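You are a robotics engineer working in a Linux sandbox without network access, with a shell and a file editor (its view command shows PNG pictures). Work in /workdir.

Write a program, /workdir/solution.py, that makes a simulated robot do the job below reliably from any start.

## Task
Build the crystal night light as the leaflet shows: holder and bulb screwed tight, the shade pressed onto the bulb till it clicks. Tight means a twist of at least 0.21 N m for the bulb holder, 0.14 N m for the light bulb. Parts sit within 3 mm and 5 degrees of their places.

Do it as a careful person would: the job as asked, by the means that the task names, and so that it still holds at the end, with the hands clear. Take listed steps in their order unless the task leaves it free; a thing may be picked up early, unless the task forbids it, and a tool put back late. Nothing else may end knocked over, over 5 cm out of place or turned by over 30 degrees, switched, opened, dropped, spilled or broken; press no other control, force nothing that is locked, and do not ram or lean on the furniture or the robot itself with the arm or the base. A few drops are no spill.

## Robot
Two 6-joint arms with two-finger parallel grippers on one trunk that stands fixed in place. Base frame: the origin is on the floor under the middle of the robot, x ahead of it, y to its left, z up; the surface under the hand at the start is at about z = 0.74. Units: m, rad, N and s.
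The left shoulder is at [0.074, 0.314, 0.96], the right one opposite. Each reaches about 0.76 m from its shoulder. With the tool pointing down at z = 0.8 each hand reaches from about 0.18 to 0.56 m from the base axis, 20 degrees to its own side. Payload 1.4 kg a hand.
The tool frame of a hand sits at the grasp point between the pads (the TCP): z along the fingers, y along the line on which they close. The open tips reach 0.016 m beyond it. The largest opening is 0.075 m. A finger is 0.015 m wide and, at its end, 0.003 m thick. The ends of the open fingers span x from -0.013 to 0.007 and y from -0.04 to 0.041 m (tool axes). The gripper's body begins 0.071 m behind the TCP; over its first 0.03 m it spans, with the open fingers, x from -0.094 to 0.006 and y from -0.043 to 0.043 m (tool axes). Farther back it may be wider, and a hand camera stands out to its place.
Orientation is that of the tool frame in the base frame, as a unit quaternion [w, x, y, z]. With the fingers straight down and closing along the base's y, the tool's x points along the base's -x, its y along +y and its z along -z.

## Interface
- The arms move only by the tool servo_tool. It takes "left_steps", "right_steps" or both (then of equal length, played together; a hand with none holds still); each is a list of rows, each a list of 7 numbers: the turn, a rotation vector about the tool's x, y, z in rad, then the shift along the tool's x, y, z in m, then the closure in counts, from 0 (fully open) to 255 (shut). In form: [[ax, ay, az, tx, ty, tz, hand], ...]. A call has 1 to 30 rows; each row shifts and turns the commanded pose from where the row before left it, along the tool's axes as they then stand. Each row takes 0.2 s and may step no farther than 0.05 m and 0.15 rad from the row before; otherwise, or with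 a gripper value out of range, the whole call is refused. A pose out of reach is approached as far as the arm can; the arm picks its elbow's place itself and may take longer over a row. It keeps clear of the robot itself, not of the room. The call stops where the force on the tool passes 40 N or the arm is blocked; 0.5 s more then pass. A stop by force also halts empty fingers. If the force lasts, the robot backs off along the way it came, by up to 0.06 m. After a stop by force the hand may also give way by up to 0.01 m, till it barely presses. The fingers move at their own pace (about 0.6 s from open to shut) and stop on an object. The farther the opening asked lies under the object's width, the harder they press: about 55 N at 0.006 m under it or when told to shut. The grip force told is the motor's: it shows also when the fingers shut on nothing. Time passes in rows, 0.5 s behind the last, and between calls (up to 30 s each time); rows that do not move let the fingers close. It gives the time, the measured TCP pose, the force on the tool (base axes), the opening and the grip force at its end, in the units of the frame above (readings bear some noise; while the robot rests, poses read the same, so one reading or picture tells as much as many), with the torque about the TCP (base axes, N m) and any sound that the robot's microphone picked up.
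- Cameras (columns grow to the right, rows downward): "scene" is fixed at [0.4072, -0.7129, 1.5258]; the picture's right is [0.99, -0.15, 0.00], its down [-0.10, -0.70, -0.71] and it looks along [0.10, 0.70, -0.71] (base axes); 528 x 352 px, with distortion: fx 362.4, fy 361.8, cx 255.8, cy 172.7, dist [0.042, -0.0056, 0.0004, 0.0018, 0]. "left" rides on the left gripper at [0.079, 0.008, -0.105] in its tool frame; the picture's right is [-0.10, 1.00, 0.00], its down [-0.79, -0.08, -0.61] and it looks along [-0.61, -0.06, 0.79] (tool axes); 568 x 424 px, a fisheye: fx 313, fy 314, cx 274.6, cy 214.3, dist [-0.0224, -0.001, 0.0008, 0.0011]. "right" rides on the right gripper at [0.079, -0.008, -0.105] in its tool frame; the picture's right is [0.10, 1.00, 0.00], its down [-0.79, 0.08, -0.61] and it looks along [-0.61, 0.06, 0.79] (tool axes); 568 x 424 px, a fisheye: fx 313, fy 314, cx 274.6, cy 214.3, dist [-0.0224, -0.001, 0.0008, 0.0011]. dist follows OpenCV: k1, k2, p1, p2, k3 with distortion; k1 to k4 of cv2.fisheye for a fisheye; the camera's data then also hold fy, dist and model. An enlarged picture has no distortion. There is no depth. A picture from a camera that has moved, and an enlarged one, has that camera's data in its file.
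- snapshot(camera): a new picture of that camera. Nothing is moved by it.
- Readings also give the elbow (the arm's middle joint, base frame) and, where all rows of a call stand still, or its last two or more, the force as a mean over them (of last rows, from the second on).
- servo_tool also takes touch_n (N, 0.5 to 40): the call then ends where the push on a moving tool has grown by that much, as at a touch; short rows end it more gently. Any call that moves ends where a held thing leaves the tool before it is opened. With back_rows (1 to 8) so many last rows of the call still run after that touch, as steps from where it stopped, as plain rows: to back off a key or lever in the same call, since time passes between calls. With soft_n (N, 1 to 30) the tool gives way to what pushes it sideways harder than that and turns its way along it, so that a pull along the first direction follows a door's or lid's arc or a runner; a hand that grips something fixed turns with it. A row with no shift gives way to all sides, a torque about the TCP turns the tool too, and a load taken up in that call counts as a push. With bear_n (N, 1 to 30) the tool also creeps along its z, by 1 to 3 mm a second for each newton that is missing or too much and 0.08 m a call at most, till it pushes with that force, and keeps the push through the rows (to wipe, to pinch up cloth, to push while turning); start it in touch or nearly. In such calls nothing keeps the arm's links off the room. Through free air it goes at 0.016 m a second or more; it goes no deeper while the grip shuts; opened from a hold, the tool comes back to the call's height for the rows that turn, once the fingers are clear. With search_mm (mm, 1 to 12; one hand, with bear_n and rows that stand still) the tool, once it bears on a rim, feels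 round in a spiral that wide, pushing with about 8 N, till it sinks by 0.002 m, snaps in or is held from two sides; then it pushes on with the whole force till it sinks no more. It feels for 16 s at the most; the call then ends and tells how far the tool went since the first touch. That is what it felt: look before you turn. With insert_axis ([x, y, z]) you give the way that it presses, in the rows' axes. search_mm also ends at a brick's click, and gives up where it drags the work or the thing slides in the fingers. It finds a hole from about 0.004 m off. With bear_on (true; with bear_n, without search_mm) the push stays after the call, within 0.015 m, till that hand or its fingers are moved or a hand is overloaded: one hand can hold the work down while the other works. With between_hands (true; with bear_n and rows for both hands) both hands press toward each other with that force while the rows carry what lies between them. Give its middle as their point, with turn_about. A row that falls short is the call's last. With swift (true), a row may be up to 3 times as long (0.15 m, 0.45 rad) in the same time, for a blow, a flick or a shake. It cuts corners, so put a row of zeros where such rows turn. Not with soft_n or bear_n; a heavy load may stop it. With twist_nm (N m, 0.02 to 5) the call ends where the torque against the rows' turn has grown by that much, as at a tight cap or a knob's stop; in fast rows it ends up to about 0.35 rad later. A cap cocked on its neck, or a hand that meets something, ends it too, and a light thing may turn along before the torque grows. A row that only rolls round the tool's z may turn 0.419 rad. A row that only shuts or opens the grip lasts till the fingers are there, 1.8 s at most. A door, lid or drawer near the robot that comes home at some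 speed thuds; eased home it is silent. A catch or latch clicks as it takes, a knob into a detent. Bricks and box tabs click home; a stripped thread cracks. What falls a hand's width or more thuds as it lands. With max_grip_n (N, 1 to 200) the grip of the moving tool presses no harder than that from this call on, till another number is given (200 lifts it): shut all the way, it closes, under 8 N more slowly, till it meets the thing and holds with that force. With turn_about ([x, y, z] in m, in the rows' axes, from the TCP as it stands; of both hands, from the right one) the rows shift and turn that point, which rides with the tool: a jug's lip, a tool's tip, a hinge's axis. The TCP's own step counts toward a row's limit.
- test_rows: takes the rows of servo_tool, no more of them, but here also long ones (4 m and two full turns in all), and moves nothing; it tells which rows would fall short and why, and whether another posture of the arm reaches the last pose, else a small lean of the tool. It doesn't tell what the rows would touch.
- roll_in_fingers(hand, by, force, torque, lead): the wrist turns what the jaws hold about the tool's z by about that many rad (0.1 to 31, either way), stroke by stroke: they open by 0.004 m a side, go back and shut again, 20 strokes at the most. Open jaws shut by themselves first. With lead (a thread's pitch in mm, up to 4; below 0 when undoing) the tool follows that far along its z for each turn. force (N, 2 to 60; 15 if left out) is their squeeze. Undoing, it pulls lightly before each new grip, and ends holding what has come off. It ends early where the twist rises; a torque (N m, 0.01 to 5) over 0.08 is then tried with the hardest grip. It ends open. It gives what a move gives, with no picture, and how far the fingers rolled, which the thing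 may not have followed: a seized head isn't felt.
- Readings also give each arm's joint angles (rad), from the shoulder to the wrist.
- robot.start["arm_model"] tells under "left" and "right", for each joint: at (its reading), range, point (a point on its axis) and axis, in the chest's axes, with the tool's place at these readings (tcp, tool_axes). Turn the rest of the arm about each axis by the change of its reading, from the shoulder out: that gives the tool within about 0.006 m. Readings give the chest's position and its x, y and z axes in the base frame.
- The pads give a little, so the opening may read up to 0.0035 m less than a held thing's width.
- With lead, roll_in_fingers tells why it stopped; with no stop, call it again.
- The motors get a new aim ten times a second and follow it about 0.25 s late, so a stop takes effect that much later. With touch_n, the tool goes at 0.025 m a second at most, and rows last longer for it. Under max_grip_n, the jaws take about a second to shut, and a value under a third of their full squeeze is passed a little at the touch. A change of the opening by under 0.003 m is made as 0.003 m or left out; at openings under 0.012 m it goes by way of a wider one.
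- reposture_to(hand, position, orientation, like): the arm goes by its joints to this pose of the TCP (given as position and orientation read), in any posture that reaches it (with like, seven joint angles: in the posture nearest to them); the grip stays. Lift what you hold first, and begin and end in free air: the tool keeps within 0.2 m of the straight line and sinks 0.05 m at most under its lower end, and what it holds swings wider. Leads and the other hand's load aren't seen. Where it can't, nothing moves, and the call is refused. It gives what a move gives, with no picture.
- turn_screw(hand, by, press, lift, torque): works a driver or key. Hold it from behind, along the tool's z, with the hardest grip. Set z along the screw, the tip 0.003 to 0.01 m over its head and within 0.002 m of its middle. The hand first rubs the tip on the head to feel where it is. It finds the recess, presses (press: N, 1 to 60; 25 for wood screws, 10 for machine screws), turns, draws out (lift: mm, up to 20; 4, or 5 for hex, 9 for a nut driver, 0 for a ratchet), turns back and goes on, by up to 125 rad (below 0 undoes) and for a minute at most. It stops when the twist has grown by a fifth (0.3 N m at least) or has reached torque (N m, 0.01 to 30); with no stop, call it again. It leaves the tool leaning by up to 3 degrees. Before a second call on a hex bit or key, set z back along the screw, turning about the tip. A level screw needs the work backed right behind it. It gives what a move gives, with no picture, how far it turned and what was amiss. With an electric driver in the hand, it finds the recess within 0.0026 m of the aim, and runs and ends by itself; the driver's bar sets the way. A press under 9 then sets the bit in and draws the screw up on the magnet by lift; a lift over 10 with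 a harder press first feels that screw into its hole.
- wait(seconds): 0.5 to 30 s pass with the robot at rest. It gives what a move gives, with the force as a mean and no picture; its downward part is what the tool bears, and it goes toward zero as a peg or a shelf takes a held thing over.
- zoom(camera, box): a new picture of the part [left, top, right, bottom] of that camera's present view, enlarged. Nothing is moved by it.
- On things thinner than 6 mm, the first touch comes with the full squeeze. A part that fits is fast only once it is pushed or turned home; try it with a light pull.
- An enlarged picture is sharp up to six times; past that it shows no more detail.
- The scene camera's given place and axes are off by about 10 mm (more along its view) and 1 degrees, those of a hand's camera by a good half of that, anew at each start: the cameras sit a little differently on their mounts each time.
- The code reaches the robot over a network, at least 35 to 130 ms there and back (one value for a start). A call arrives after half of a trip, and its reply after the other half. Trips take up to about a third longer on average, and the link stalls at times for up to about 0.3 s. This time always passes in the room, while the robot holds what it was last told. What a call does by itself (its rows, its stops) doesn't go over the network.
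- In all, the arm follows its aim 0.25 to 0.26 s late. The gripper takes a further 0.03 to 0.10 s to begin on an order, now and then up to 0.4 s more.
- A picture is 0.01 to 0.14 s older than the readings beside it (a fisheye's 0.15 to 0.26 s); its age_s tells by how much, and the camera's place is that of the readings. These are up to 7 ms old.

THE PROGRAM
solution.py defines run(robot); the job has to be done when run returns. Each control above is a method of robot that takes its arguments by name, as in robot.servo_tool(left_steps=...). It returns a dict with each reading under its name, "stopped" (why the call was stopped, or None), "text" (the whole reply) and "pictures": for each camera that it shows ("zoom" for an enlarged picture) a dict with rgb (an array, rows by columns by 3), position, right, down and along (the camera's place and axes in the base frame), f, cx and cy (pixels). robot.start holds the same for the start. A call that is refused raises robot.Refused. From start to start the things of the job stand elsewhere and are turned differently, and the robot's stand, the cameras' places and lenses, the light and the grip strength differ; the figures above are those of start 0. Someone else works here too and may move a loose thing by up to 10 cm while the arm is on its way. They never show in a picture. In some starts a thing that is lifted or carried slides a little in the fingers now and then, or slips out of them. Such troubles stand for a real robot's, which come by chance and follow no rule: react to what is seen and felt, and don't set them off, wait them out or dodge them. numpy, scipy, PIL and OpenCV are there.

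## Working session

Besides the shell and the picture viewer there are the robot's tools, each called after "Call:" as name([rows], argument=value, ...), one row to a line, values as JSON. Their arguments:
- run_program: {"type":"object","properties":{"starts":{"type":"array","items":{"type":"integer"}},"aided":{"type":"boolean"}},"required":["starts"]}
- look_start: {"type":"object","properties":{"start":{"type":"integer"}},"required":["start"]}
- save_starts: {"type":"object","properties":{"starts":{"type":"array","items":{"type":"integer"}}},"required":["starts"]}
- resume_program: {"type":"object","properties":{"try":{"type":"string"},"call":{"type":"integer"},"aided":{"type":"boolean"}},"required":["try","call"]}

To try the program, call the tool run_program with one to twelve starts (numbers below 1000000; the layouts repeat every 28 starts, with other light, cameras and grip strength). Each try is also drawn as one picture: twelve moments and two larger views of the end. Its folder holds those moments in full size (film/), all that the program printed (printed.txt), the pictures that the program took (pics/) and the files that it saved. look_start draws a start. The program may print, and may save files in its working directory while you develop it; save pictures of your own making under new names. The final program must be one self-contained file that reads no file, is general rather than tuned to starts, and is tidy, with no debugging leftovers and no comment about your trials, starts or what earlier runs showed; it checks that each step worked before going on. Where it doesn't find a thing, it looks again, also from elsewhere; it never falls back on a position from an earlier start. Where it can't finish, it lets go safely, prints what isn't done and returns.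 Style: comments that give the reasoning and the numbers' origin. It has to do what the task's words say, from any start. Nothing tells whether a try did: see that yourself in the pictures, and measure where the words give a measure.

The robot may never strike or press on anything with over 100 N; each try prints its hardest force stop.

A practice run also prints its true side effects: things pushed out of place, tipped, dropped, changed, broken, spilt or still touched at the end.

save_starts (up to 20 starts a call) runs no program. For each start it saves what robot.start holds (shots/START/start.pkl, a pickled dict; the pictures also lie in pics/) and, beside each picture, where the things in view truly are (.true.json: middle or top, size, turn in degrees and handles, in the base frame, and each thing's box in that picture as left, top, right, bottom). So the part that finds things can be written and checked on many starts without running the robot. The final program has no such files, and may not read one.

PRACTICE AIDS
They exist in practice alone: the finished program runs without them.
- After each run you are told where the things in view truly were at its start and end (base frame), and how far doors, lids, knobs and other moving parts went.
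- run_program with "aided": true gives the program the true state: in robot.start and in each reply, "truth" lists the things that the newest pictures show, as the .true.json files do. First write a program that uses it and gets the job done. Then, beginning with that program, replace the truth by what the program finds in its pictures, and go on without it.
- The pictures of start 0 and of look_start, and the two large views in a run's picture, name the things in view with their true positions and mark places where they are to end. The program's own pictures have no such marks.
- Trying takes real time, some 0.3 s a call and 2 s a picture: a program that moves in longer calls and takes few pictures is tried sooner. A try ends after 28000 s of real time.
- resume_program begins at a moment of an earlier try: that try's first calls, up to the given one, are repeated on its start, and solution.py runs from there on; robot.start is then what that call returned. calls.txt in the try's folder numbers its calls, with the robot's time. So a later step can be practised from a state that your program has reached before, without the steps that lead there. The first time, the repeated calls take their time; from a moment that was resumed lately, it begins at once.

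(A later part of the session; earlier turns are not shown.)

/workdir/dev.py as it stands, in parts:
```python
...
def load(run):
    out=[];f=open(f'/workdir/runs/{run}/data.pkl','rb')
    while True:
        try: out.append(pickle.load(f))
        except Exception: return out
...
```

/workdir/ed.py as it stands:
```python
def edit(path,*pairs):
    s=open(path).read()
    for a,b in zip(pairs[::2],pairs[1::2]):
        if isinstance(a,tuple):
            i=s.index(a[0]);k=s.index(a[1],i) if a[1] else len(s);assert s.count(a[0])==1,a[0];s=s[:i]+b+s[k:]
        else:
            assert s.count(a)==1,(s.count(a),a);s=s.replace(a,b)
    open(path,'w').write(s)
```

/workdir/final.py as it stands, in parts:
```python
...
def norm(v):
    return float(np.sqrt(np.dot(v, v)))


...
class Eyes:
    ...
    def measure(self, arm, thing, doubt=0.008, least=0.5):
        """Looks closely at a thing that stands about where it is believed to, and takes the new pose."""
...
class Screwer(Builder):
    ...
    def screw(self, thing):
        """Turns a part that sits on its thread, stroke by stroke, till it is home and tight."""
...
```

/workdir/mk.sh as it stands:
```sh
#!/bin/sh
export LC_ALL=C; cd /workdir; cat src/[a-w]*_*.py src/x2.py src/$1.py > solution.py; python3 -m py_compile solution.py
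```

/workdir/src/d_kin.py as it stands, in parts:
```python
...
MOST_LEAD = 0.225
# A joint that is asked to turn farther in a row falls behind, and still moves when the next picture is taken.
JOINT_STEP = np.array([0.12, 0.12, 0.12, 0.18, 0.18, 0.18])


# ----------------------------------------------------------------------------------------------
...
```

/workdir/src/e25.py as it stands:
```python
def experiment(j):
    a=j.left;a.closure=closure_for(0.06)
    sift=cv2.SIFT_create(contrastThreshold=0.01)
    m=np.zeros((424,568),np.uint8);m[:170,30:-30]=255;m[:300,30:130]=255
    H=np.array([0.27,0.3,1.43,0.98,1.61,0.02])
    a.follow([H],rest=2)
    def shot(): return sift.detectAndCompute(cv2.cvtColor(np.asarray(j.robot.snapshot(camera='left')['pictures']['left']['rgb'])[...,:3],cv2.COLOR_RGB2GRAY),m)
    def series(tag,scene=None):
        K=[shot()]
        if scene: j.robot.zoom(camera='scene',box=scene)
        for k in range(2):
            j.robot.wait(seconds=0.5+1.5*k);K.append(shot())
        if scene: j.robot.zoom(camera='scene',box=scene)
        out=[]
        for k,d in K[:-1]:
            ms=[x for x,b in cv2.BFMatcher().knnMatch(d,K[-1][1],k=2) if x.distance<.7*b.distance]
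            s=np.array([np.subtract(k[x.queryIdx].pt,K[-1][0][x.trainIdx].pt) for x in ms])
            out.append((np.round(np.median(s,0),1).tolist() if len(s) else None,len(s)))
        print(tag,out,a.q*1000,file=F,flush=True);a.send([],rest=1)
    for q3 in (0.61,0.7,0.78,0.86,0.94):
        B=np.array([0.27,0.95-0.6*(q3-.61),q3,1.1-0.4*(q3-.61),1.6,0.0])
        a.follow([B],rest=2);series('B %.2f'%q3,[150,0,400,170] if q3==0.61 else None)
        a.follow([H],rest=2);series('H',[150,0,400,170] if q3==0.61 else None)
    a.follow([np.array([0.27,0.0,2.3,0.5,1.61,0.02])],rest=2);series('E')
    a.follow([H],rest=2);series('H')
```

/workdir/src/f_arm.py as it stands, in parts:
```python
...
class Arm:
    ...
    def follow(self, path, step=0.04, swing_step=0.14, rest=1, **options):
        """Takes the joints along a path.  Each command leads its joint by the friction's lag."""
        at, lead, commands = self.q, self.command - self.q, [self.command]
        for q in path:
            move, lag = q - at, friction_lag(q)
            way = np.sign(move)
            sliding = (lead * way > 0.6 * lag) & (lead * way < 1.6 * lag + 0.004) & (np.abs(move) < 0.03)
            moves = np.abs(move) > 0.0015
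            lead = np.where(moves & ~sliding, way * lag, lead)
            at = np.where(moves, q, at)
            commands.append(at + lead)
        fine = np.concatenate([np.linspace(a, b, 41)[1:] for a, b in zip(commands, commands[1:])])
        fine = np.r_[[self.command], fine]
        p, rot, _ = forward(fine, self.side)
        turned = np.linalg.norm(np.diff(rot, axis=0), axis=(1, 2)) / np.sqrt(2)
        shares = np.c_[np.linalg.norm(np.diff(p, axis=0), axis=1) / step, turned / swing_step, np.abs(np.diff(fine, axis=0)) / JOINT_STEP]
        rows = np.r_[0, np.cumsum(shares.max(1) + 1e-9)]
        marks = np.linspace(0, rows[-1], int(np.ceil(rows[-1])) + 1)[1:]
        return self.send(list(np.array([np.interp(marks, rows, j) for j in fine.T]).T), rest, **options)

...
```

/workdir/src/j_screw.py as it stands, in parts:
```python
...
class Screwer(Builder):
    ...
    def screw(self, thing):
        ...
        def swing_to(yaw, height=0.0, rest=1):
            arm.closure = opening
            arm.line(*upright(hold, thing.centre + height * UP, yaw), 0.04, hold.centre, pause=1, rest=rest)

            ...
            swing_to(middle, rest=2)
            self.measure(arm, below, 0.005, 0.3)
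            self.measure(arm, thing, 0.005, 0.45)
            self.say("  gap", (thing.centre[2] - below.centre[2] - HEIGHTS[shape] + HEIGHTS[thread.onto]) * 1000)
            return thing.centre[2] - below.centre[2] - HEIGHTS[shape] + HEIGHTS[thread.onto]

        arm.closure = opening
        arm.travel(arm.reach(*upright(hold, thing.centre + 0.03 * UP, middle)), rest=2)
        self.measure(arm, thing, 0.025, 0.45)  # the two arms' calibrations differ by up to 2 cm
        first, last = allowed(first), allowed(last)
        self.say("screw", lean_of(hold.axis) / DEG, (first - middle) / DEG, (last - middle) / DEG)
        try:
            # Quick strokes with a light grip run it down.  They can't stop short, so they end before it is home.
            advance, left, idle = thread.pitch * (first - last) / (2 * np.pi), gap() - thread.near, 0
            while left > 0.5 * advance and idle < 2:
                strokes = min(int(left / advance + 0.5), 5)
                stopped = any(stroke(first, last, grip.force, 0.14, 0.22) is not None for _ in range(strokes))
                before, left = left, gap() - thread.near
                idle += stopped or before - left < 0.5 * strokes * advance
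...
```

```bash
cd /workdir && cat runs/050_start169/log.txt | cut -c1-300; python3 - <<'E'
import cv2,numpy as np,glob
fs=sorted(glob.glob('runs/050_start169/pics/*zoom*.png'));print(fs)
ims=[cv2.imread(f) for f in fs]
cv2.imwrite('v/a.png',np.vstack([np.hstack(ims[:2]),np.hstack(ims[2:4])]))
E
```

```text
B 0.61 [([0.9, 36.4], 88), ([0.0, 0.1], 180)] [ 263.2  944.8  629.  1101.8 1601.5   -4. ]
H [([-1.8, -25.1], 107), ([-0.1, -0.0], 155)] [ 270.8  305.2 1418.   978.2 1609.5   22. ]
B 0.70 [([0.1, 16.3], 128), ([-0.0, 0.1], 197)] [ 265.2  893.8  715.  1066.8 1601.5    1. ]
H [([-0.5, -8.0], 125), ([-0.0, -0.1], 164)] [ 272.8  305.2 1423.   975.2 1609.5   20. ]
B 0.78 [([-0.0, 2.6], 141), ([0.0, 0.2], 174)] [ 265.2  843.8  806.  1021.8 1601.5    1. ]
H [([0.1, 0.4], 159), ([-0.1, -0.1], 180)] [ 272.8  303.2 1430.   975.2 1609.5   16. ]
B 0.86 [([-0.2, -0.5], 160), ([-0.0, 0.1], 175)] [ 267.2  810.8  847.  1012.8 1603.5    4. ]
H [([-0.1, 0.1], 168), ([-0.1, -0.1], 161)] [ 274.8  306.2 1421.   984.2 1609.5   20. ]
B 0.94 [([-0.1, -0.2], 182), ([0.1, 0.2], 200)] [ 265.2  762.8  933.   940.2 1596.5   -1. ]
H [([-0.0, -0.2], 177), ([-0.0, -0.1], 162)] [ 274.8  306.2 1428.  1002.8 1607.5   20. ]
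E [([0.5, 0.3], 60), ([0.1, -0.2], 71)] [ 274.2    3.2 2303.   500.2 1611.5   20. ]
H [([-0.0, 0.0], 181), ([0.1, 0.3], 153)] [ 263.2  302.8 1429.   989.8 1611.5    6. ]
90 END ['t foot'] cpu 3
['runs/050_start169/pics/004_zoom.png', 'runs/050_start169/pics/010_zoom.png', 'runs/050_start169/pics/015_zoom.png', 'runs/050_start169/pics/020_zoom.png']
```

View /workdir/v/a.png

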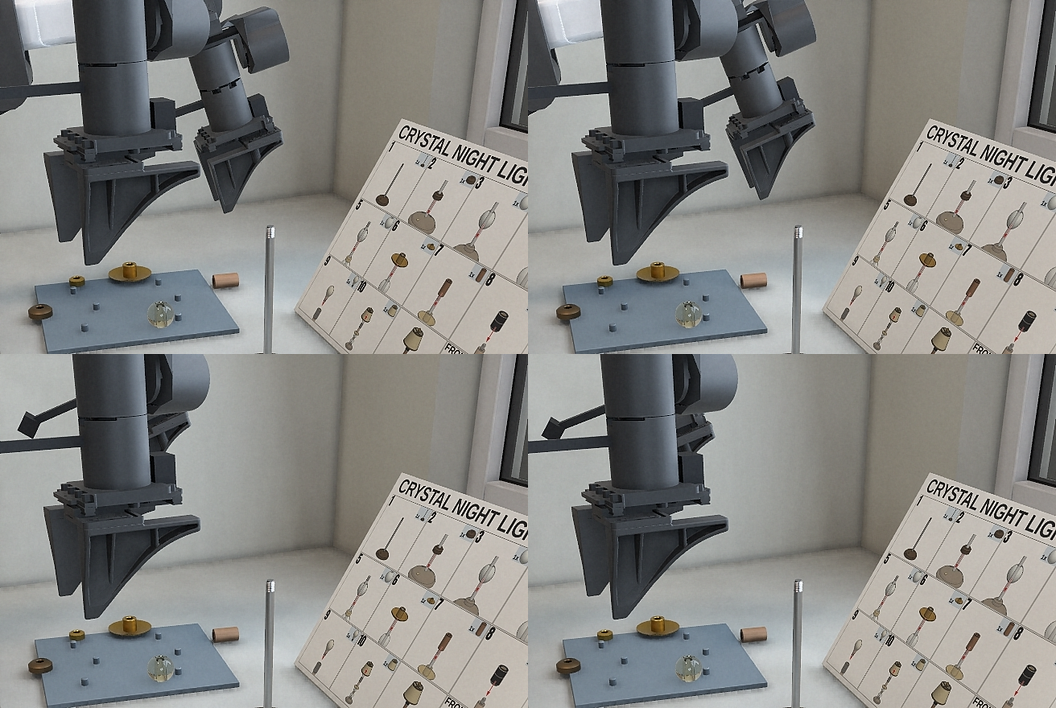

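```bash
cd /workdir && python3 - <<'E'
import cv2,numpy as np,glob,json
fs=sorted(glob.glob('runs/050_start169/pics/*_left.png'))[1:]
T={'dish':[0.485,0.334,0.759],'bead':[0.4,0.336,0.754],'sleeve':[0.614,0.254,0.751],'small':[0.468,0.14,0.764],'foot':[0.539,-0.05,0.75]}
ims=[]
for g in (0,2,4,8):
  row=[]
  for k in (0,2):
    f=fs[3*g+k];d=json.load(open(f[:-3]+'json'));im=cv2.imread(f)
    R=np.array([d['right'],d['down'],d['along']])
    for n,p in T.items():
        c=R@(np.array(p)-d['position'])
        u=cv2.fisheye.projectPoints(c[None,None],np.zeros(3),np.zeros(3),np.array([[d['f'],0,d['cx']],[0,d['fy'],d['cy']],[0,0,1]]),np.array(d['dist']))[0][0,0]
        cv2.drawMarker(im,tuple(int(x) for x in u),(0,0,255),0,14,2)
    row.append(cv2.resize(im,(426,318)))
  ims.append(np.vstack(row))
cv2.imwrite('v/a.png',np.hstack(ims))
E
```

```text
(no output)
```

View /workdir/v/a.png

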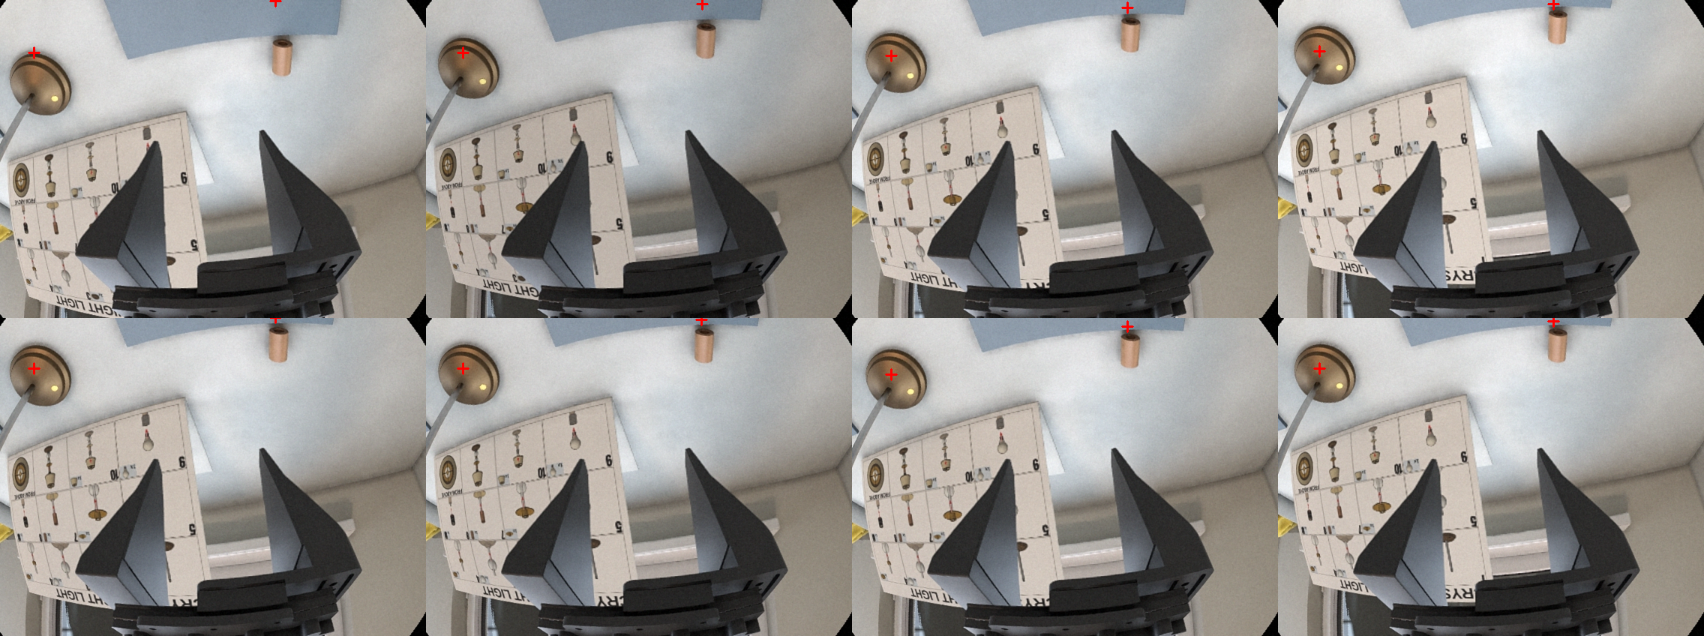

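```bash
cd /workdir && cp -r src old/src_ctx14a && PYTHONPATH=. python3 - <<'E'
from ed import edit
edit('src/d_kin.py','''# A joint that is asked to turn farther in a row falls behind, and still moves when the next picture is taken.
JOINT_STEP = np.array([0.12, 0.12, 0.12, 0.18, 0.18, 0.18])''','''# A joint that is asked to turn farther in a row falls behind, and still moves when the next picture is taken.
JOINT_STEP = np.array([0.12, 0.12, 0.12, 0.18, 0.18, 0.18])
# With the elbow straighter than this the cameras see the hand follow far more slowly than the readings tell.
STRAIGHT_ELBOW, STRAIGHT_ELBOW_STEP = 0.85, 0.016''')
edit('src/f_arm.py','''        shares = np.c_[np.linalg.norm(np.diff(p, axis=0), axis=1) / step, turned / swing_step, np.abs(np.diff(fine, axis=0)) / JOINT_STEP]
''','''        moves = np.abs(np.diff(fine, axis=0))
        shares = np.c_[np.linalg.norm(np.diff(p, axis=0), axis=1) / step, turned / swing_step, moves / JOINT_STEP,
                       moves[:, 2] * (fine[1:, 2] < STRAIGHT_ELBOW) / STRAIGHT_ELBOW_STEP]
''')
edit('src/j_screw.py','''        self.measure(arm, thing, 0.025, 0.45)  # the two arms' calibrations differ by up to 2 cm
''','''        self.measure(arm, thing, 0.025, 0.45)  # the two arms' calibrations differ by up to 2 cm
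        swing_to(middle, 0.03)
''')
edit('src/e25.py','for q3 in (0.61,0.7,0.78,0.86,0.94):','for q3 in (0.53,0.61,0.7,0.78):')
edit('src/e25.py',"series('B %.2f'%q3,[150,0,400,170] if q3==0.61 else None)","series('B %.2f'%q3)")
edit('src/e25.py',"series('H',[150,0,400,170] if q3==0.61 else None)","series('H')")
E
./mk.sh e25
```

```text
(no output)
```

Call:
run_program(starts=[169], aided=true)

```text
start 169: the program ran to its end; ended at 95 s after 71 calls; force stops 0; side effects: none; picture: runs/051_start169/film.png
truly, at the start (base frame, m): night light foot middle [0.539, -0.05, 0.838], turned 137.0 degrees; bronze collar middle [0.324, 0.243, 0.754], turned -90.0 degrees; large crystal ball middle [0.372, -0.007, 0.763], turned 33.0 degrees; brass bead middle [0.4, 0.336, 0.754], turned -117.0 degrees; small crystal ball middle [0.468, 0.14, 0.764], turned -120.0 degrees; drip dish middle [0.485, 0.334, 0.759], turned 4.0 degrees; candle sleeve middle [0.614, 0.254, 0.751], turned -99.0 degrees; bulb holder middle [0.324, -0.19, 0.763], turned 150.0 degrees; light bulb middle [0.308, -0.43, 0.756], turned 36.0 degrees; small lampshade middle [0.446, -0.339, 0.795], turned -51.0 degrees; crystal ball board middle [0.451, 0.225, 0.749], turned -98.0 degrees; lampshade board middle [0.423, -0.306, 0.751], turned -103.0 degrees
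truly, at the end (base frame, m): night light foot middle [0.539, -0.05, 0.838], turned 137.0 degrees; bronze collar middle [0.324, 0.243, 0.754], turned -90.0 degrees; large crystal ball middle [0.372, -0.007, 0.763], turned 33.0 degrees; brass bead middle [0.4, 0.336, 0.754], turned -117.0 degrees; small crystal ball middle [0.468, 0.14, 0.764], turned -120.0 degrees; drip dish middle [0.485, 0.334, 0.759], turned 4.0 degrees; candle sleeve middle [0.614, 0.254, 0.751], turned -99.0 degrees; bulb holder middle [0.324, -0.19, 0.763], turned 150.0 degrees; light bulb middle [0.308, -0.43, 0.756], turned 36.0 degrees; small lampshade middle [0.446, -0.339, 0.795], turned -51.0 degrees; crystal ball board middle [0.451, 0.225, 0.749], turned -98.0 degrees; lampshade board middle [0.423, -0.306, 0.751], turned -103.0 degrees; night light leaflet middle [0.745, -0.095, 0.873], turned -94.0 degrees
```

```bash
cd /workdir && cat runs/051_start169/log.txt | cut -c1-300
```

```text
B 0.53 [([-0.4, -1.7], 128), ([-0.0, 0.0], 187)] [ 263.2  995.8  526.  1139.8 1600.5   -8. ]
H [([0.2, 0.5], 149), ([-0.0, -0.1], 187)] [ 268.8  298.2 1439.   973.2 1605.5   16. ]
B 0.61 [([-0.6, -0.1], 163), ([-0.3, 0.1], 176)] [ 268.8  951.8  605.  1113.8 1598.5   -2. ]
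H [([0.1, 0.2], 160), ([0.1, -0.1], 171)] [ 272.8  312.2 1414.   985.2 1604.5   15. ]
B 0.70 [([0.1, 0.1], 201), ([0.0, 0.1], 192)] [ 267.2  893.8  699.  1075.8 1598.5    3. ]
H [([0.2, 0.6], 131), ([0.1, -0.1], 167)] [ 270.8  303.2 1427.   982.2 1604.5   20. ]
B 0.78 [([-0.7, -0.2], 159), ([-0.3, -0.0], 192)] [ 270.8  850.8  771.  1050.8 1596.5   -1. ]
H [([0.2, 0.3], 139), ([0.0, -0.1], 160)] [ 272.8  305.2 1428.   982.2 1602.5   18. ]
E [([0.5, 0.8], 80), ([0.3, -0.2], 77)] [ 272.8   10.2 2301.   502.2 1616.5   34. ]
H [([-0.1, -0.7], 138), ([0.0, 0.4], 152)] [ 260.2  300.8 1423.   993.8 1607.5   17. ]
95 END ['t foot'] cpu 3
```

```bash
cd /workdir
(time python3 t41.py 1 13) 2>&1 | tail -12; cat src/l_job.py; cat src/e0.py
```

```text
--- 1
   end 10 t 493 calls 265 cpu 10
--- 13
   end 10 t 479 calls 256 cpu 9

real	0m19.759s
user	0m19.792s
sys	0m0.136s
# ----------------------------------------------------------------------------------------------
# The whole job
# ----------------------------------------------------------------------------------------------
class Job(Shader):
    def recover(self, trouble):
        """After a step has gone wrong: a lost thing's place is given up, and the hands back off, empty ones opened."""
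        if isinstance(trouble, Lost) and trouble.shape in self.room.things:
            self.room.things[trouble.shape].score = 0
        self.release_lamp()
        for arm in (self.left, self.right):
            if arm.clearance(arm.q) < 0.015:
                arm.relax()
                if not arm.held:
                    arm.grip(min(WIDEST, arm.opening + 0.02))
                arm.back_off(0.04 * UP if arm.held else 0.01 * UP - 0.025 * arm.pose()[1][:, 2], 0.012)

    def attempt(self, step, *arguments):
        """Runs a step till it has worked; gives None, or what went wrong in the end."""
        trouble = None
        for n in range(7):
            try:
                if trouble:
                    last, trouble = trouble, None
                    self.recover(last)
                    if n == 4 or n % 2 == 0 and not isinstance(last, Lost):  # it may be the hold that is at fault
                        self.empty_hands()
                step(*arguments)
                return None
            except Exception as error:  # a refused call or a fit that breaks down is a failed attempt, too
                self.say("TROUBLE", error, *([] if isinstance(error, Trouble) else ["UNEXPECTED", traceback.format_exc()[-1500:]]))
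                trouble = error
        return trouble

    def empty_hands(self):
        for arm in (self.left, self.right):
            if arm.held:
                self.set_aside(arm)

    def clear_hands(self):
        self.recover(None)
        self.empty_hands()
        for arm in (self.left, self.right):
            arm.park()

    def build(self):
        steps = [("find the parts", self.map_table)]
        steps += [("put the %s on the rod" % shape.name, self.stack, shape) for shape in STACK]
        steps += [("screw the %s tight" % shape.name, self.screw_in, shape) for shape in THREADS]
        steps += [("press the shade on", self.fit_shade)]
        for n, (_, *step) in enumerate(steps):
            self.checkpoint(n)
            trouble = self.attempt(*step)
            if trouble:
                print("Stopped, because %s. Not done: %s." % (trouble, "; ".join(name for name, *_ in steps[n:])))
                break
        trouble = self.attempt(self.clear_hands)
        if trouble:
            print("The hands are not clear, because %s." % trouble)


def experiment(j): j.build()
```

```bash
cd /workdir && ./mk.sh e0
```

```text
(no output)
```

Call:
run_program(starts=[196,197,198,199,201,202,203,205,207,208,209,211], aided=true)

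```text
start 196: the program ran to its end; ended at 1129 s after 788 calls; force stops 0; side effects: none; picture: runs/052_start196/film.png
truly, at the start (base frame, m): night light foot middle [0.462, 0.002, 0.838], turned -28.0 degrees; bronze collar middle [0.309, 0.271, 0.746], turned 84.0 degrees; large crystal ball middle [0.505, 0.295, 0.769], turned 93.0 degrees; brass bead middle [0.348, 0.17, 0.75], turned -96.0 degrees; small crystal ball middle [0.567, 0.429, 0.758], turned 89.0 degrees; drip dish middle [0.594, 0.269, 0.759], turned 88.0 degrees; candle sleeve middle [0.459, 0.206, 0.767], turned 9.0 degrees; bulb holder middle [0.406, -0.356, 0.763], turned 60.0 degrees; light bulb middle [0.482, -0.183, 0.756], turned -77.0 degrees; small lampshade middle [0.529, -0.346, 0.795], turned -84.0 degrees; crystal ball board middle [0.495, 0.248, 0.749], turned -96.0 degrees; lampshade board middle [0.458, -0.344, 0.751], turned -97.0 degrees; folded blue t-shirt middle [0.465, -0.76, 0.771], turned -89.0 degrees; folded blue t-shirt middle [0.475, -0.755, 0.75], turned -91.0 degrees
truly, at the end (base frame, m): night light foot middle [0.388, -0.037, 0.838], turned -32.0 degrees; bronze collar middle [0.388, -0.037, 0.77], turned 84.0 degrees; large crystal ball middle [0.388, -0.037, 0.797], turned 45.0 degrees; brass bead middle [0.388, -0.038, 0.824], turned -125.0 degrees; small crystal ball middle [0.388, -0.037, 0.846], turned -12.0 degrees; drip dish middle [0.388, -0.038, 0.874], turned 39.0 degrees; candle sleeve middle [0.388, -0.037, 0.904], turned -31.0 degrees; bulb holder middle [0.388, -0.037, 0.942], turned -153.0 degrees; light bulb middle [0.388, -0.037, 0.98], turned 158.0 degrees; small lampshade middle [0.388, -0.037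, 1.006], turned -86.0 degrees; lampshade board middle [0.458, -0.344, 0.751], turned -97.0 degrees; crystal ball board middle [0.495, 0.247, 0.749], turned -96.0 degrees; folded blue t-shirt middle [0.465, -0.76, 0.771], turned -89.0 degrees; folded blue t-shirt middle [0.475, -0.755, 0.75], turned -91.0 degrees

start 197: the program ran to its end; ended at 1074 s after 758 calls; force stops 0; side effects: none; picture: runs/052_start197/film.png
truly, at the start (base frame, m): night light foot middle [0.539, -0.05, 0.838], turned 137.0 degrees; bronze collar middle [0.324, 0.243, 0.754], turned -90.0 degrees; large crystal ball middle [0.372, -0.006, 0.763], turned 33.0 degrees; brass bead middle [0.4, 0.336, 0.754], turned -117.0 degrees; small crystal ball middle [0.468, 0.14, 0.764], turned -120.0 degrees; drip dish middle [0.484, 0.335, 0.759], turned 4.0 degrees; candle sleeve middle [0.614, 0.254, 0.751], turned -99.0 degrees; bulb holder middle [0.324, -0.19, 0.763], turned 150.0 degrees; light bulb middle [0.309, -0.43, 0.756], turned 36.0 degrees; small lampshade middle [0.446, -0.338, 0.795], turned -51.0 degrees; crystal ball board middle [0.451, 0.225, 0.749], turned -98.0 degrees; lampshade board middle [0.423, -0.305, 0.751], turned -103.0 degrees
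truly, at the end (base frame, m): night light foot middle [0.37, -0.081, 0.838], turned 133.0 degrees; bronze collar middle [0.371, -0.081, 0.77], turned -107.0 degrees; large crystal ball middle [0.37, -0.081, 0.797], turned 44.0 degrees; drip dish middle [0.37, -0.081, 0.874], turned -55.0 degrees; candle sleeve middle [0.371, -0.081, 0.904], turned -73.0 degrees; bulb holder middle [0.37, -0.081, 0.942], turned -151.0 degrees; small lampshade middle [0.37, -0.08, 1.006], turned 45.0 degrees; lampshade board middle [0.423, -0.305, 0.751], turned -103.0 degrees; crystal ball board middle [0.451, 0.225, 0.749], turned -98.0 degrees; folded blue t-shirt middle [0.465, -0.76, 0.771], turned -89.0 degrees; folded blue t-shirt middle [0.475, -0.755, 0.75], turned -91.0 degrees

start 198: the program ran to its end; ended at 975 s after 643 calls; force stops 0; side effects: none; picture: runs/052_start198/film.png
truly, at the start (base frame, m): night light foot middle [0.456, 0.031, 0.838], turned -136.0 degrees; bronze collar middle [0.511, 0.411, 0.751], turned 48.0 degrees; large crystal ball middle [0.387, 0.209, 0.769], turned -176.0 degrees; brass bead middle [0.279, 0.359, 0.754], turned -163.0 degrees; small crystal ball middle [0.514, 0.24, 0.764], turned 0.0 degrees; drip dish middle [0.342, 0.411, 0.759], turned 62.0 degrees; candle sleeve middle [0.303, 0.319, 0.767], turned -35.0 degrees; bulb holder middle [0.396, -0.114, 0.763], turned -58.0 degrees; light bulb middle [0.327, -0.314, 0.764], turned 14.0 degrees; small lampshade middle [0.504, -0.167, 0.793], turned 178.0 degrees; crystal ball board middle [0.397, 0.303, 0.749], turned -74.0 degrees; lampshade board middle [0.377, -0.223, 0.751], turned -105.0 degrees; folded blue t-shirt middle [0.415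, -0.66, 0.771], turned -89.0 degrees; folded blue t-shirt middle [0.425, -0.655, 0.75], turned -91.0 degrees
truly, at the end (base frame, m): night light foot middle [0.345, 0.002, 0.838], turned -141.0 degrees; bronze collar middle [0.346, 0.002, 0.77], turned -25.0 degrees; large crystal ball middle [0.345, 0.002, 0.797], turned 144.0 degrees; brass bead middle [0.345, 0.002, 0.824], turned -156.0 degrees; small crystal ball middle [0.345, 0.003, 0.846], turned -41.0 degrees; drip dish middle [0.346, 0.003, 0.874], turned -26.0 degrees; candle sleeve middle [0.346, 0.002, 0.904], turned -149.0 degrees; bulb holder middle [0.345, 0.002, 0.942], turned -139.0 degrees; light bulb middle [0.345, 0.002, 0.98], turned 156.0 degrees; small lampshade middle [0.345, 0.002, 1.006], turned 156.0 degrees; crystal ball board middle [0.397, 0.303, 0.749], turned -74.0 degrees; folded blue t-shirt middle [0.415, -0.66, 0.771], turned -89.0 degrees; folded blue t-shirt middle [0.425, -0.655, 0.75], turned -91.0 degrees; lampshade board middle [0.377, -0.223, 0.751], turned -105.0 degrees

start 199: the program ran to its end; ended at 1071 s after 711 calls; force stops 0; side effects: none; picture: runs/052_start199/film.png
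truly, at the start (base frame, m): night light foot middle [0.609, -0.047, 0.838], turned 150.0 degrees; bronze collar middle [0.614, 0.347, 0.754], turned -160.0 degrees; large crystal ball middle [0.389, 0.314, 0.769], turned -118.0 degrees; brass bead middle [0.526, 0.118, 0.746], turned -21.0 degrees; small crystal ball middle [0.379, 0.254, 0.764], turned -10.0 degrees; drip dish middle [0.64, 0.192, 0.757], turned 72.0 degrees; candle sleeve middle [0.527, 0.373, 0.767], turned -43.0 degrees; bulb holder middle [0.399, -0.29, 0.763], turned -33.0 degrees; light bulb middle [0.42, -0.422, 0.764], turned 64.0 degrees; small lampshade middle [0.593, -0.29, 0.795], turned 50.0 degrees; crystal ball board middle [0.515, 0.29, 0.749], turned -99.0 degrees; lampshade board middle [0.516, -0.319, 0.751], turned -92.0 degrees
truly, at the end (base frame, m): night light foot middle [0.407, -0.067, 0.838], turned 149.0 degrees; bronze collar middle [0.407, -0.067, 0.77], turned 143.0 degrees; large crystal ball middle [0.407, -0.067, 0.797], turned -139.0 degrees; brass bead middle [0.407, -0.067, 0.824], turned -66.0 degrees; small crystal ball middle [0.407, -0.067, 0.846], turned 27.0 degrees; drip dish middle [0.407, -0.067, 0.874], turned 29.0 degrees; candle sleeve middle [0.407, -0.067, 0.904], turned -105.0 degrees; bulb holder middle [0.407, -0.067, 0.942], turned -151.0 degrees; light bulb middle [0.407, -0.067, 0.98], turned 142.0 degrees; small lampshade middle [0.407, -0.067, 1.006], turned 34.0 degrees; lampshade board middle [0.516, -0.319, 0.751], turned -92.0 degrees; crystal ball board middle [0.515, 0.29, 0.749], turned -99.0 degrees; folded blue t-shirt middle [0.515, -0.76, 0.771], turned -89.0 degrees; folded blue t-shirt middle [0.525, -0.756, 0.75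], turned -91.0 degrees

start 201: the program ran to its end; ended at 1061 s after 738 calls; force stops 0; side effects: none; picture: runs/052_start201/film.png
truly, at the start (base frame, m): night light foot middle [0.426, 0.094, 0.838], turned 46.0 degrees; bronze collar middle [0.524, 0.394, 0.754], turned -17.0 degrees; large crystal ball middle [0.447, 0.344, 0.769], turned -70.0 degrees; brass bead middle [0.293, 0.43, 0.754], turned -107.0 degrees; small crystal ball middle [0.48, 0.259, 0.764], turned 177.0 degrees; drip dish middle [0.26, 0.224, 0.755], turned 35.0 degrees; candle sleeve middle [0.384, 0.426, 0.767], turned 55.0 degrees; bulb holder middle [0.319, -0.328, 0.763], turned 21.0 degrees; light bulb middle [0.273, -0.223, 0.764], turned -134.0 degrees; small lampshade middle [0.414, -0.114, 0.795], turned -111.0 degrees; crystal ball board middle [0.4, 0.344, 0.749], turned -88.0 degrees; lampshade board middle [0.375, -0.213, 0.751], turned -83.0 degrees
truly, at the end (base frame, m): night light foot middle [0.33, 0.017, 0.838], turned 26.0 degrees; bronze collar middle [0.33, 0.017, 0.77], turned -141.0 degrees; large crystal ball middle [0.33, 0.018, 0.797], turned -159.0 degrees; drip dish middle [0.33, 0.017, 0.874], turned 79.0 degrees; candle sleeve middle [0.33, 0.017, 0.904], turned -38.0 degrees; bulb holder middle [0.33, 0.017, 0.942], turned -161.0 degrees; light bulb middle [0.33, 0.017, 0.98], turned 140.0 degrees; small lampshade middle [0.33, 0.017, 1.006], turned -142.0 degrees; crystal ball board middle [0.4, 0.344, 0.749], turned -88.0 degrees; folded blue t-shirt middle [0.415, -0.66, 0.771], turned -89.0 degrees; folded blue t-shirt middle [0.425, -0.656, 0.75], turned -91.0 degrees; lampshade board middle [0.375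, -0.213, 0.751], turned -83.0 degrees

start 202: the program ran to its end; ended at 1064 s after 717 calls; force stops 0; side effects: none; picture: runs/052_start202/film.png
truly, at the start (base frame, m): night light foot middle [0.414, 0.052, 0.838], turned -141.0 degrees; bronze collar middle [0.234, 0.376, 0.753], turned -5.0 degrees; large crystal ball middle [0.387, 0.303, 0.769], turned -88.0 degrees; brass bead middle [0.244, 0.471, 0.75], turned 40.0 degrees; small crystal ball middle [0.481, 0.273, 0.764], turned 20.0 degrees; drip dish middle [0.316, 0.343, 0.759], turned -93.0 degrees; candle sleeve middle [0.362, 0.228, 0.767], turned 143.0 degrees; bulb holder middle [0.285, -0.35, 0.755], turned 178.0 degrees; light bulb middle [0.21, -0.229, 0.763], turned 159.0 degrees; small lampshade middle [0.39, -0.279, 0.795], turned -168.0 degrees; crystal ball board middle [0.366, 0.341, 0.749], turned -93.0 degrees; lampshade board middle [0.322, -0.19, 0.751], turned -77.0 degrees; night light leaflet middle [0.689, 0.156, 0.873], turned -74.0 degrees
truly, at the end (base frame, m): night light foot middle [0.326, 0.016, 0.838], turned -161.0 degrees; bronze collar middle [0.326, 0.016, 0.77], turned -133.0 degrees; large crystal ball middle [0.325, 0.016, 0.797], turned -178.0 degrees; candle sleeve middle [0.325, 0.016, 0.904], turned 98.0 degrees; bulb holder middle [0.326, 0.016, 0.942], turned -164.0 degrees; small lampshade middle [0.326, 0.016, 1.006], turned -86.0 degrees; crystal ball board middle [0.367, 0.341, 0.749], turned -93.0 degrees; folded blue t-shirt middle [0.365, -0.66, 0.771], turned -89.0 degrees; folded blue t-shirt middle [0.375, -0.655, 0.75], turned -91.0 degrees; lampshade board middle [0.322, -0.19, 0.751], turned -77.0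 degrees

start 203: the program ran to its end; ended at 901 s after 854 calls; force stops 0; side effects: lamp sleeve on the floor; picture: runs/052_start203/film.png
truly, at the start (base frame, m): night light foot middle [0.401, 0.144, 0.838], turned -39.0 degrees; bronze collar middle [0.522, 0.265, 0.751], turned -33.0 degrees; large crystal ball middle [0.532, 0.389, 0.769], turned 18.0 degrees; brass bead middle [0.39, 0.456, 0.754], turned -83.0 degrees; small crystal ball middle [0.466, 0.42, 0.764], turned 116.0 degrees; drip dish middle [0.265, 0.291, 0.757], turned 137.0 degrees; candle sleeve middle [0.256, 0.504, 0.759], turned 39.0 degrees; bulb holder middle [0.399, -0.094, 0.763], turned -1.0 degrees; light bulb middle [0.304, -0.207, 0.764], turned 63.0 degrees; small lampshade middle [0.504, -0.234, 0.795], turned 36.0 degrees; lampshade board middle [0.383, -0.183, 0.751], turned -89.0 degrees; crystal ball board middle [0.403, 0.394, 0.749], turned -89.0 degrees; folded blue t-shirt middle [0.415, -0.61, 0.771], turned -89.0 degrees; folded blue t-shirt middle [0.425, -0.606, 0.75], turned -91.0 degrees
truly, at the end (base frame, m): night light foot middle [0.313, 0.024, 0.838], turned -39.0 degrees; bronze collar middle [0.313, 0.023, 0.77], turned -29.0 degrees; large crystal ball middle [0.313, 0.024, 0.797], turned -63.0 degrees; drip dish middle [0.312, 0.024, 0.874], turned 24.0 degrees; candle sleeve middle [0.107, 0.313, 0.011], turned -177.0 degrees; bulb holder middle [0.399, -0.094, 0.763], turned -1.0 degrees; light bulb middle [0.304, -0.207, 0.764], turned 63.0 degrees; small lampshade middle [0.504, -0.234, 0.795], turned 36.0 degrees; crystal ball board middle [0.403, 0.394, 0.749], turned -89.0 degrees; folded blue t-shirt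 middle [0.415, -0.61, 0.771], turned -89.0 degrees; folded blue t-shirt middle [0.425, -0.606, 0.75], turned -91.0 degrees; lampshade board middle [0.383, -0.183, 0.751], turned -89.0 degrees
Stopped, because the candle sleeve can't be found. Not done: put the candle sleeve on the rod; screw the bulb holder tight; screw the light bulb tight; press the shade on.

start 205: the program ran to its end; ended at 927 s after 653 calls; force stops 0; side effects: none; picture: runs/052_start205/film.png
truly, at the start (base frame, m): night light foot middle [0.33, -0.121, 0.838], turned -75.0 degrees; bronze collar middle [0.461, 0.168, 0.754], turned 0.0 degrees; large crystal ball middle [0.457, 0.239, 0.769], turned -45.0 degrees; brass bead middle [0.409, 0.056, 0.746], turned 2.0 degrees; small crystal ball middle [0.27, 0.201, 0.764], turned -24.0 degrees; drip dish middle [0.485, 0.062, 0.753], turned -40.0 degrees; candle sleeve middle [0.432, 0.347, 0.751], turned -178.0 degrees; bulb holder middle [0.236, -0.482, 0.763], turned 166.0 degrees; light bulb middle [0.451, -0.458, 0.764], turned 154.0 degrees; small lampshade middle [0.49, -0.246, 0.791], turned -83.0 degrees; lampshade board middle [0.35, -0.37, 0.751], turned -90.0 degrees; crystal ball board middle [0.344, 0.202, 0.749], turned -90.0 degrees; folded blue t-shirt middle [0.365, -0.81, 0.771], turned -89.0 degrees; folded blue t-shirt middle [0.375, -0.805, 0.75], turned -91.0 degrees
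truly, at the end (base frame, m): night light foot middle [0.331, -0.103, 0.838], turned -79.0 degrees; bronze collar middle [0.331, -0.104, 0.77], turned -75.0 degrees; large crystal ball middle [0.332, -0.103, 0.797], turned -96.0 degrees; brass bead middle [0.332, -0.103, 0.824], turned -14.0 degrees; small crystal ball middle [0.332, -0.104, 0.846], turned 16.0 degrees; drip dish middle [0.331, -0.104, 0.874], turned -47.0 degrees; candle sleeve middle [0.332, -0.104, 0.904], turned 105.0 degrees; bulb holder middle [0.331, -0.103, 0.942], turned -167.0 degrees; light bulb middle [0.331, -0.103, 0.98], turned 159.0 degrees; small lampshade middle [0.331, -0.103, 1.006], turned -108.0 degrees; lampshade board middle [0.35, -0.37, 0.751], turned -90.0 degrees; crystal ball board middle [0.343, 0.201, 0.749], turned -90.0 degrees; folded blue t-shirt middle [0.365, -0.81, 0.771], turned -89.0 degrees; folded blue t-shirt middle [0.375, -0.805, 0.75], turned -91.0 degrees

start 207: the program ran to its end; ended at 1096 s after 733 calls; force stops 0; side effects: none; picture: runs/052_start207/film.png
truly, at the start (base frame, m): night light foot middle [0.378, -0.013, 0.838], turned -154.0 degrees; bronze collar middle [0.313, 0.156, 0.752], turned 87.0 degrees; large crystal ball middle [0.38, 0.375, 0.769], turned 69.0 degrees; brass bead middle [0.507, 0.383, 0.754], turned 167.0 degrees; small crystal ball middle [0.501, 0.203, 0.764], turned -78.0 degrees; drip dish middle [0.269, 0.347, 0.759], turned -67.0 degrees; candle sleeve middle [0.26, 0.174, 0.767], turned 7.0 degrees; bulb holder middle [0.344, -0.391, 0.763], turned 24.0 degrees; light bulb middle [0.38, -0.222, 0.764], turned 64.0 degrees; small lampshade middle [0.51, -0.23, 0.794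], turned 69.0 degrees; crystal ball board middle [0.382, 0.281, 0.749], turned -90.0 degrees; lampshade board middle [0.386, -0.286, 0.751], turned -96.0 degrees
truly, at the end (base frame, m): night light foot middle [0.368, -0.012, 0.838], turned -173.0 degrees; bronze collar middle [0.368, -0.012, 0.77], turned 101.0 degrees; large crystal ball middle [0.368, -0.013, 0.797], turned 9.0 degrees; brass bead middle [0.368, -0.012, 0.824], turned 103.0 degrees; small crystal ball middle [0.368, -0.012, 0.846], turned -132.0 degrees; drip dish middle [0.368, -0.013, 0.874], turned -77.0 degrees; candle sleeve middle [0.368, -0.013, 0.904], turned 34.0 degrees; bulb holder middle [0.368, -0.012, 0.942], turned 180.0 degrees; light bulb middle [0.368, -0.012, 0.98], turned 152.0 degrees; small lampshade middle [0.368, -0.012, 1.006], turned 52.0 degrees; lampshade board middle [0.386, -0.286, 0.751], turned -96.0 degrees; crystal ball board middle [0.384, 0.282, 0.749], turned -91.0 degrees; folded blue t-shirt middle [0.415, -0.71, 0.771], turned -89.0 degrees; folded blue t-shirt middle [0.425, -0.706, 0.75], turned -91.0 degrees

start 208: the program ran to its end; ended at 1083 s after 753 calls; force stops 0; side effects: none; picture: runs/052_start208/film.png
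truly, at the start (base frame, m): night light foot middle [0.576, -0.055, 0.838], turned 19.0 degrees; bronze collar middle [0.321, 0.304, 0.752], turned 84.0 degrees; large crystal ball middle [0.429, 0.247, 0.769], turned -98.0 degrees; brass bead middle [0.576, 0.176, 0.754], turned 83.0 degrees; small crystal ball middle [0.344, 0.473, 0.756], turned -74.0 degrees; drip dish middle [0.595, 0.242, 0.756], turned -168.0 degrees; candle sleeve middle [0.412, 0.377, 0.767], turned 3.0 degrees; bulb holder middle [0.359, -0.321, 0.763], turned 91.0 degrees; light bulb middle [0.32, -0.241, 0.764], turned -1.0 degrees; small lampshade middle [0.482, -0.326, 0.795], turned -159.0 degrees; crystal ball board middle [0.457, 0.281, 0.749], turned -93.0 degrees; lampshade board middle [0.451, -0.311, 0.751], turned -82.0 degrees; folded blue t-shirt middle [0.465, -0.71, 0.771], turned -89.0 degrees; folded blue t-shirt middle [0.475, -0.705, 0.75], turned -91.0 degrees
truly, at the end (base frame, m): night light foot middle [0.404, -0.058, 0.838], turned 4.0 degrees; bronze collar middle [0.405, -0.058, 0.77], turned 11.0 degrees; large crystal ball middle [0.405, -0.057, 0.797], turned -48.0 degrees; brass bead middle [0.405, -0.057, 0.824], turned 42.0 degrees; small crystal ball middle [0.405, -0.058, 0.846], turned -174.0 degrees; drip dish middle [0.405, -0.058, 0.874], turned 128.0 degrees; candle sleeve middle [0.405, -0.058, 0.904], turned -74.0 degrees; bulb holder middle [0.404, -0.058, 0.942], turned 147.0 degrees; small lampshade middle [0.404, -0.058, 1.006], turned -164.0 degrees; lampshade board middle [0.451, -0.311, 0.751], turned -82.0 degrees; crystal ball board middle [0.457, 0.281, 0.749], turned -93.0 degrees; folded blue t-shirt middle [0.465, -0.71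, 0.771], turned -89.0 degrees; folded blue t-shirt middle [0.475, -0.705, 0.75], turned -91.0 degrees

start 209: the program ran to its end; ended at 854 s after 875 calls; force stops 0; side effects: none; picture: runs/052_start209/film.png
truly, at the start (base frame, m): night light foot middle [0.453, 0.129, 0.838], turned 5.0 degrees; bronze collar middle [0.302, 0.461, 0.754], turned -56.0 degrees; large crystal ball middle [0.454, 0.389, 0.769], turned -50.0 degrees; brass bead middle [0.536, 0.308, 0.754], turned -95.0 degrees; small crystal ball middle [0.376, 0.29, 0.764], turned 48.0 degrees; drip dish middle [0.523, 0.49, 0.759], turned 13.0 degrees; candle sleeve middle [0.404, 0.495, 0.767], turned 79.0 degrees; bulb holder middle [0.283, -0.166, 0.763], turned 19.0 degrees; light bulb middle [0.266, -0.089, 0.764], turned -28.0 degrees; small lampshade middle [0.407, -0.034, 0.794], turned 159.0 degrees; lampshade board middle [0.374, -0.165, 0.751], turned -86.0 degrees; crystal ball board middle [0.416, 0.409, 0.749], turned -81.0 degrees
truly, at the end (base frame, m): night light foot middle [0.317, 0.132, 0.838], turned 2.0 degrees; large crystal ball middle [0.318, 0.133, 0.797], turned -114.0 degrees; brass bead middle [0.318, 0.132, 0.824], turned -158.0 degrees; small crystal ball middle [0.376, 0.29, 0.764], turned 48.0 degrees; drip dish middle [0.523, 0.49, 0.759], turned 13.0 degrees; candle sleeve middle [0.404, 0.495, 0.767], turned 79.0 degrees; bulb holder middle [0.285, -0.166, 0.763], turned 11.0 degrees; light bulb middle [0.266, -0.089, 0.764], turned -28.0 degrees; small lampshade middle [0.407, -0.034, 0.794], turned 159.0 degrees; crystal ball board middle [0.416, 0.409, 0.749], turned -81.0 degrees; folded blue t-shirt middle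 [0.415, -0.61, 0.771], turned -89.0 degrees; folded blue t-shirt middle [0.425, -0.606, 0.75], turned -91.0 degrees; lampshade board middle [0.374, -0.165, 0.751], turned -86.0 degrees
Stopped, because the brass bead can't be found. Not done: put the brass bead on the rod; put the small crystal ball on the rod; put the drip dish on the rod; put the candle sleeve on the rod; screw the bulb holder tight; screw the light bulb tight; press the shade on.

start 211: the program ran to its end; ended at 1103 s after 703 calls; force stops 0; side effects: none; picture: runs/052_start211/film.png
truly, at the start (base frame, m): night light foot middle [0.56, -0.061, 0.838], turned 53.0 degrees; bronze collar middle [0.468, 0.182, 0.754], turned -134.0 degrees; large crystal ball middle [0.554, 0.227, 0.769], turned -175.0 degrees; brass bead middle [0.48, 0.329, 0.75], turned -32.0 degrees; small crystal ball middle [0.538, 0.132, 0.764], turned -84.0 degrees; drip dish middle [0.404, 0.259, 0.759], turned 0.0 degrees; candle sleeve middle [0.397, 0.361, 0.759], turned 0.0 degrees; bulb holder middle [0.511, -0.228, 0.763], turned -75.0 degrees; light bulb middle [0.402, -0.22, 0.756], turned 47.0 degrees; small lampshade middle [0.491, -0.368, 0.795], turned -121.0 degrees; lampshade board middle [0.476, -0.356, 0.751], turned -76.0 degrees; folded blue t-shirt middle [0.465, -0.76, 0.771], turned -89.0 degrees; crystal ball board middle [0.445, 0.197, 0.749], turned -84.0 degrees; folded blue t-shirt middle [0.475, -0.756, 0.75], turned -91.0 degrees
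truly, at the end (base frame, m): night light foot middle [0.389, -0.051, 0.838], turned 58.0 degrees; bronze collar middle [0.389, -0.051, 0.77], turned 172.0 degrees; large crystal ball middle [0.388, -0.051, 0.797], turned 139.0 degrees; brass bead middle [0.389, -0.051, 0.824], turned -157.0 degrees; small crystal ball middle [0.389, -0.051, 0.846], turned -115.0 degrees; drip dish middle [0.389, -0.051, 0.874], turned -36.0 degrees; candle sleeve middle [0.389, -0.051, 0.904], turned -114.0 degrees; bulb holder middle [0.389, -0.051, 0.942], turned -165.0 degrees; light bulb middle [0.389, -0.051, 0.98], turned 86.0 degrees; small lampshade middle [0.389, -0.051, 1.006], turned -44.0 degrees; lampshade board middle [0.476, -0.356, 0.751], turned -76.0 degrees; crystal ball board middle [0.445, 0.197, 0.749], turned -84.0 degrees; folded blue t-shirt middle [0.465, -0.76, 0.771], turned -89.0 degrees; folded blue t-shirt middle [0.475, -0.756, 0.75], turned -91.0 degrees
```

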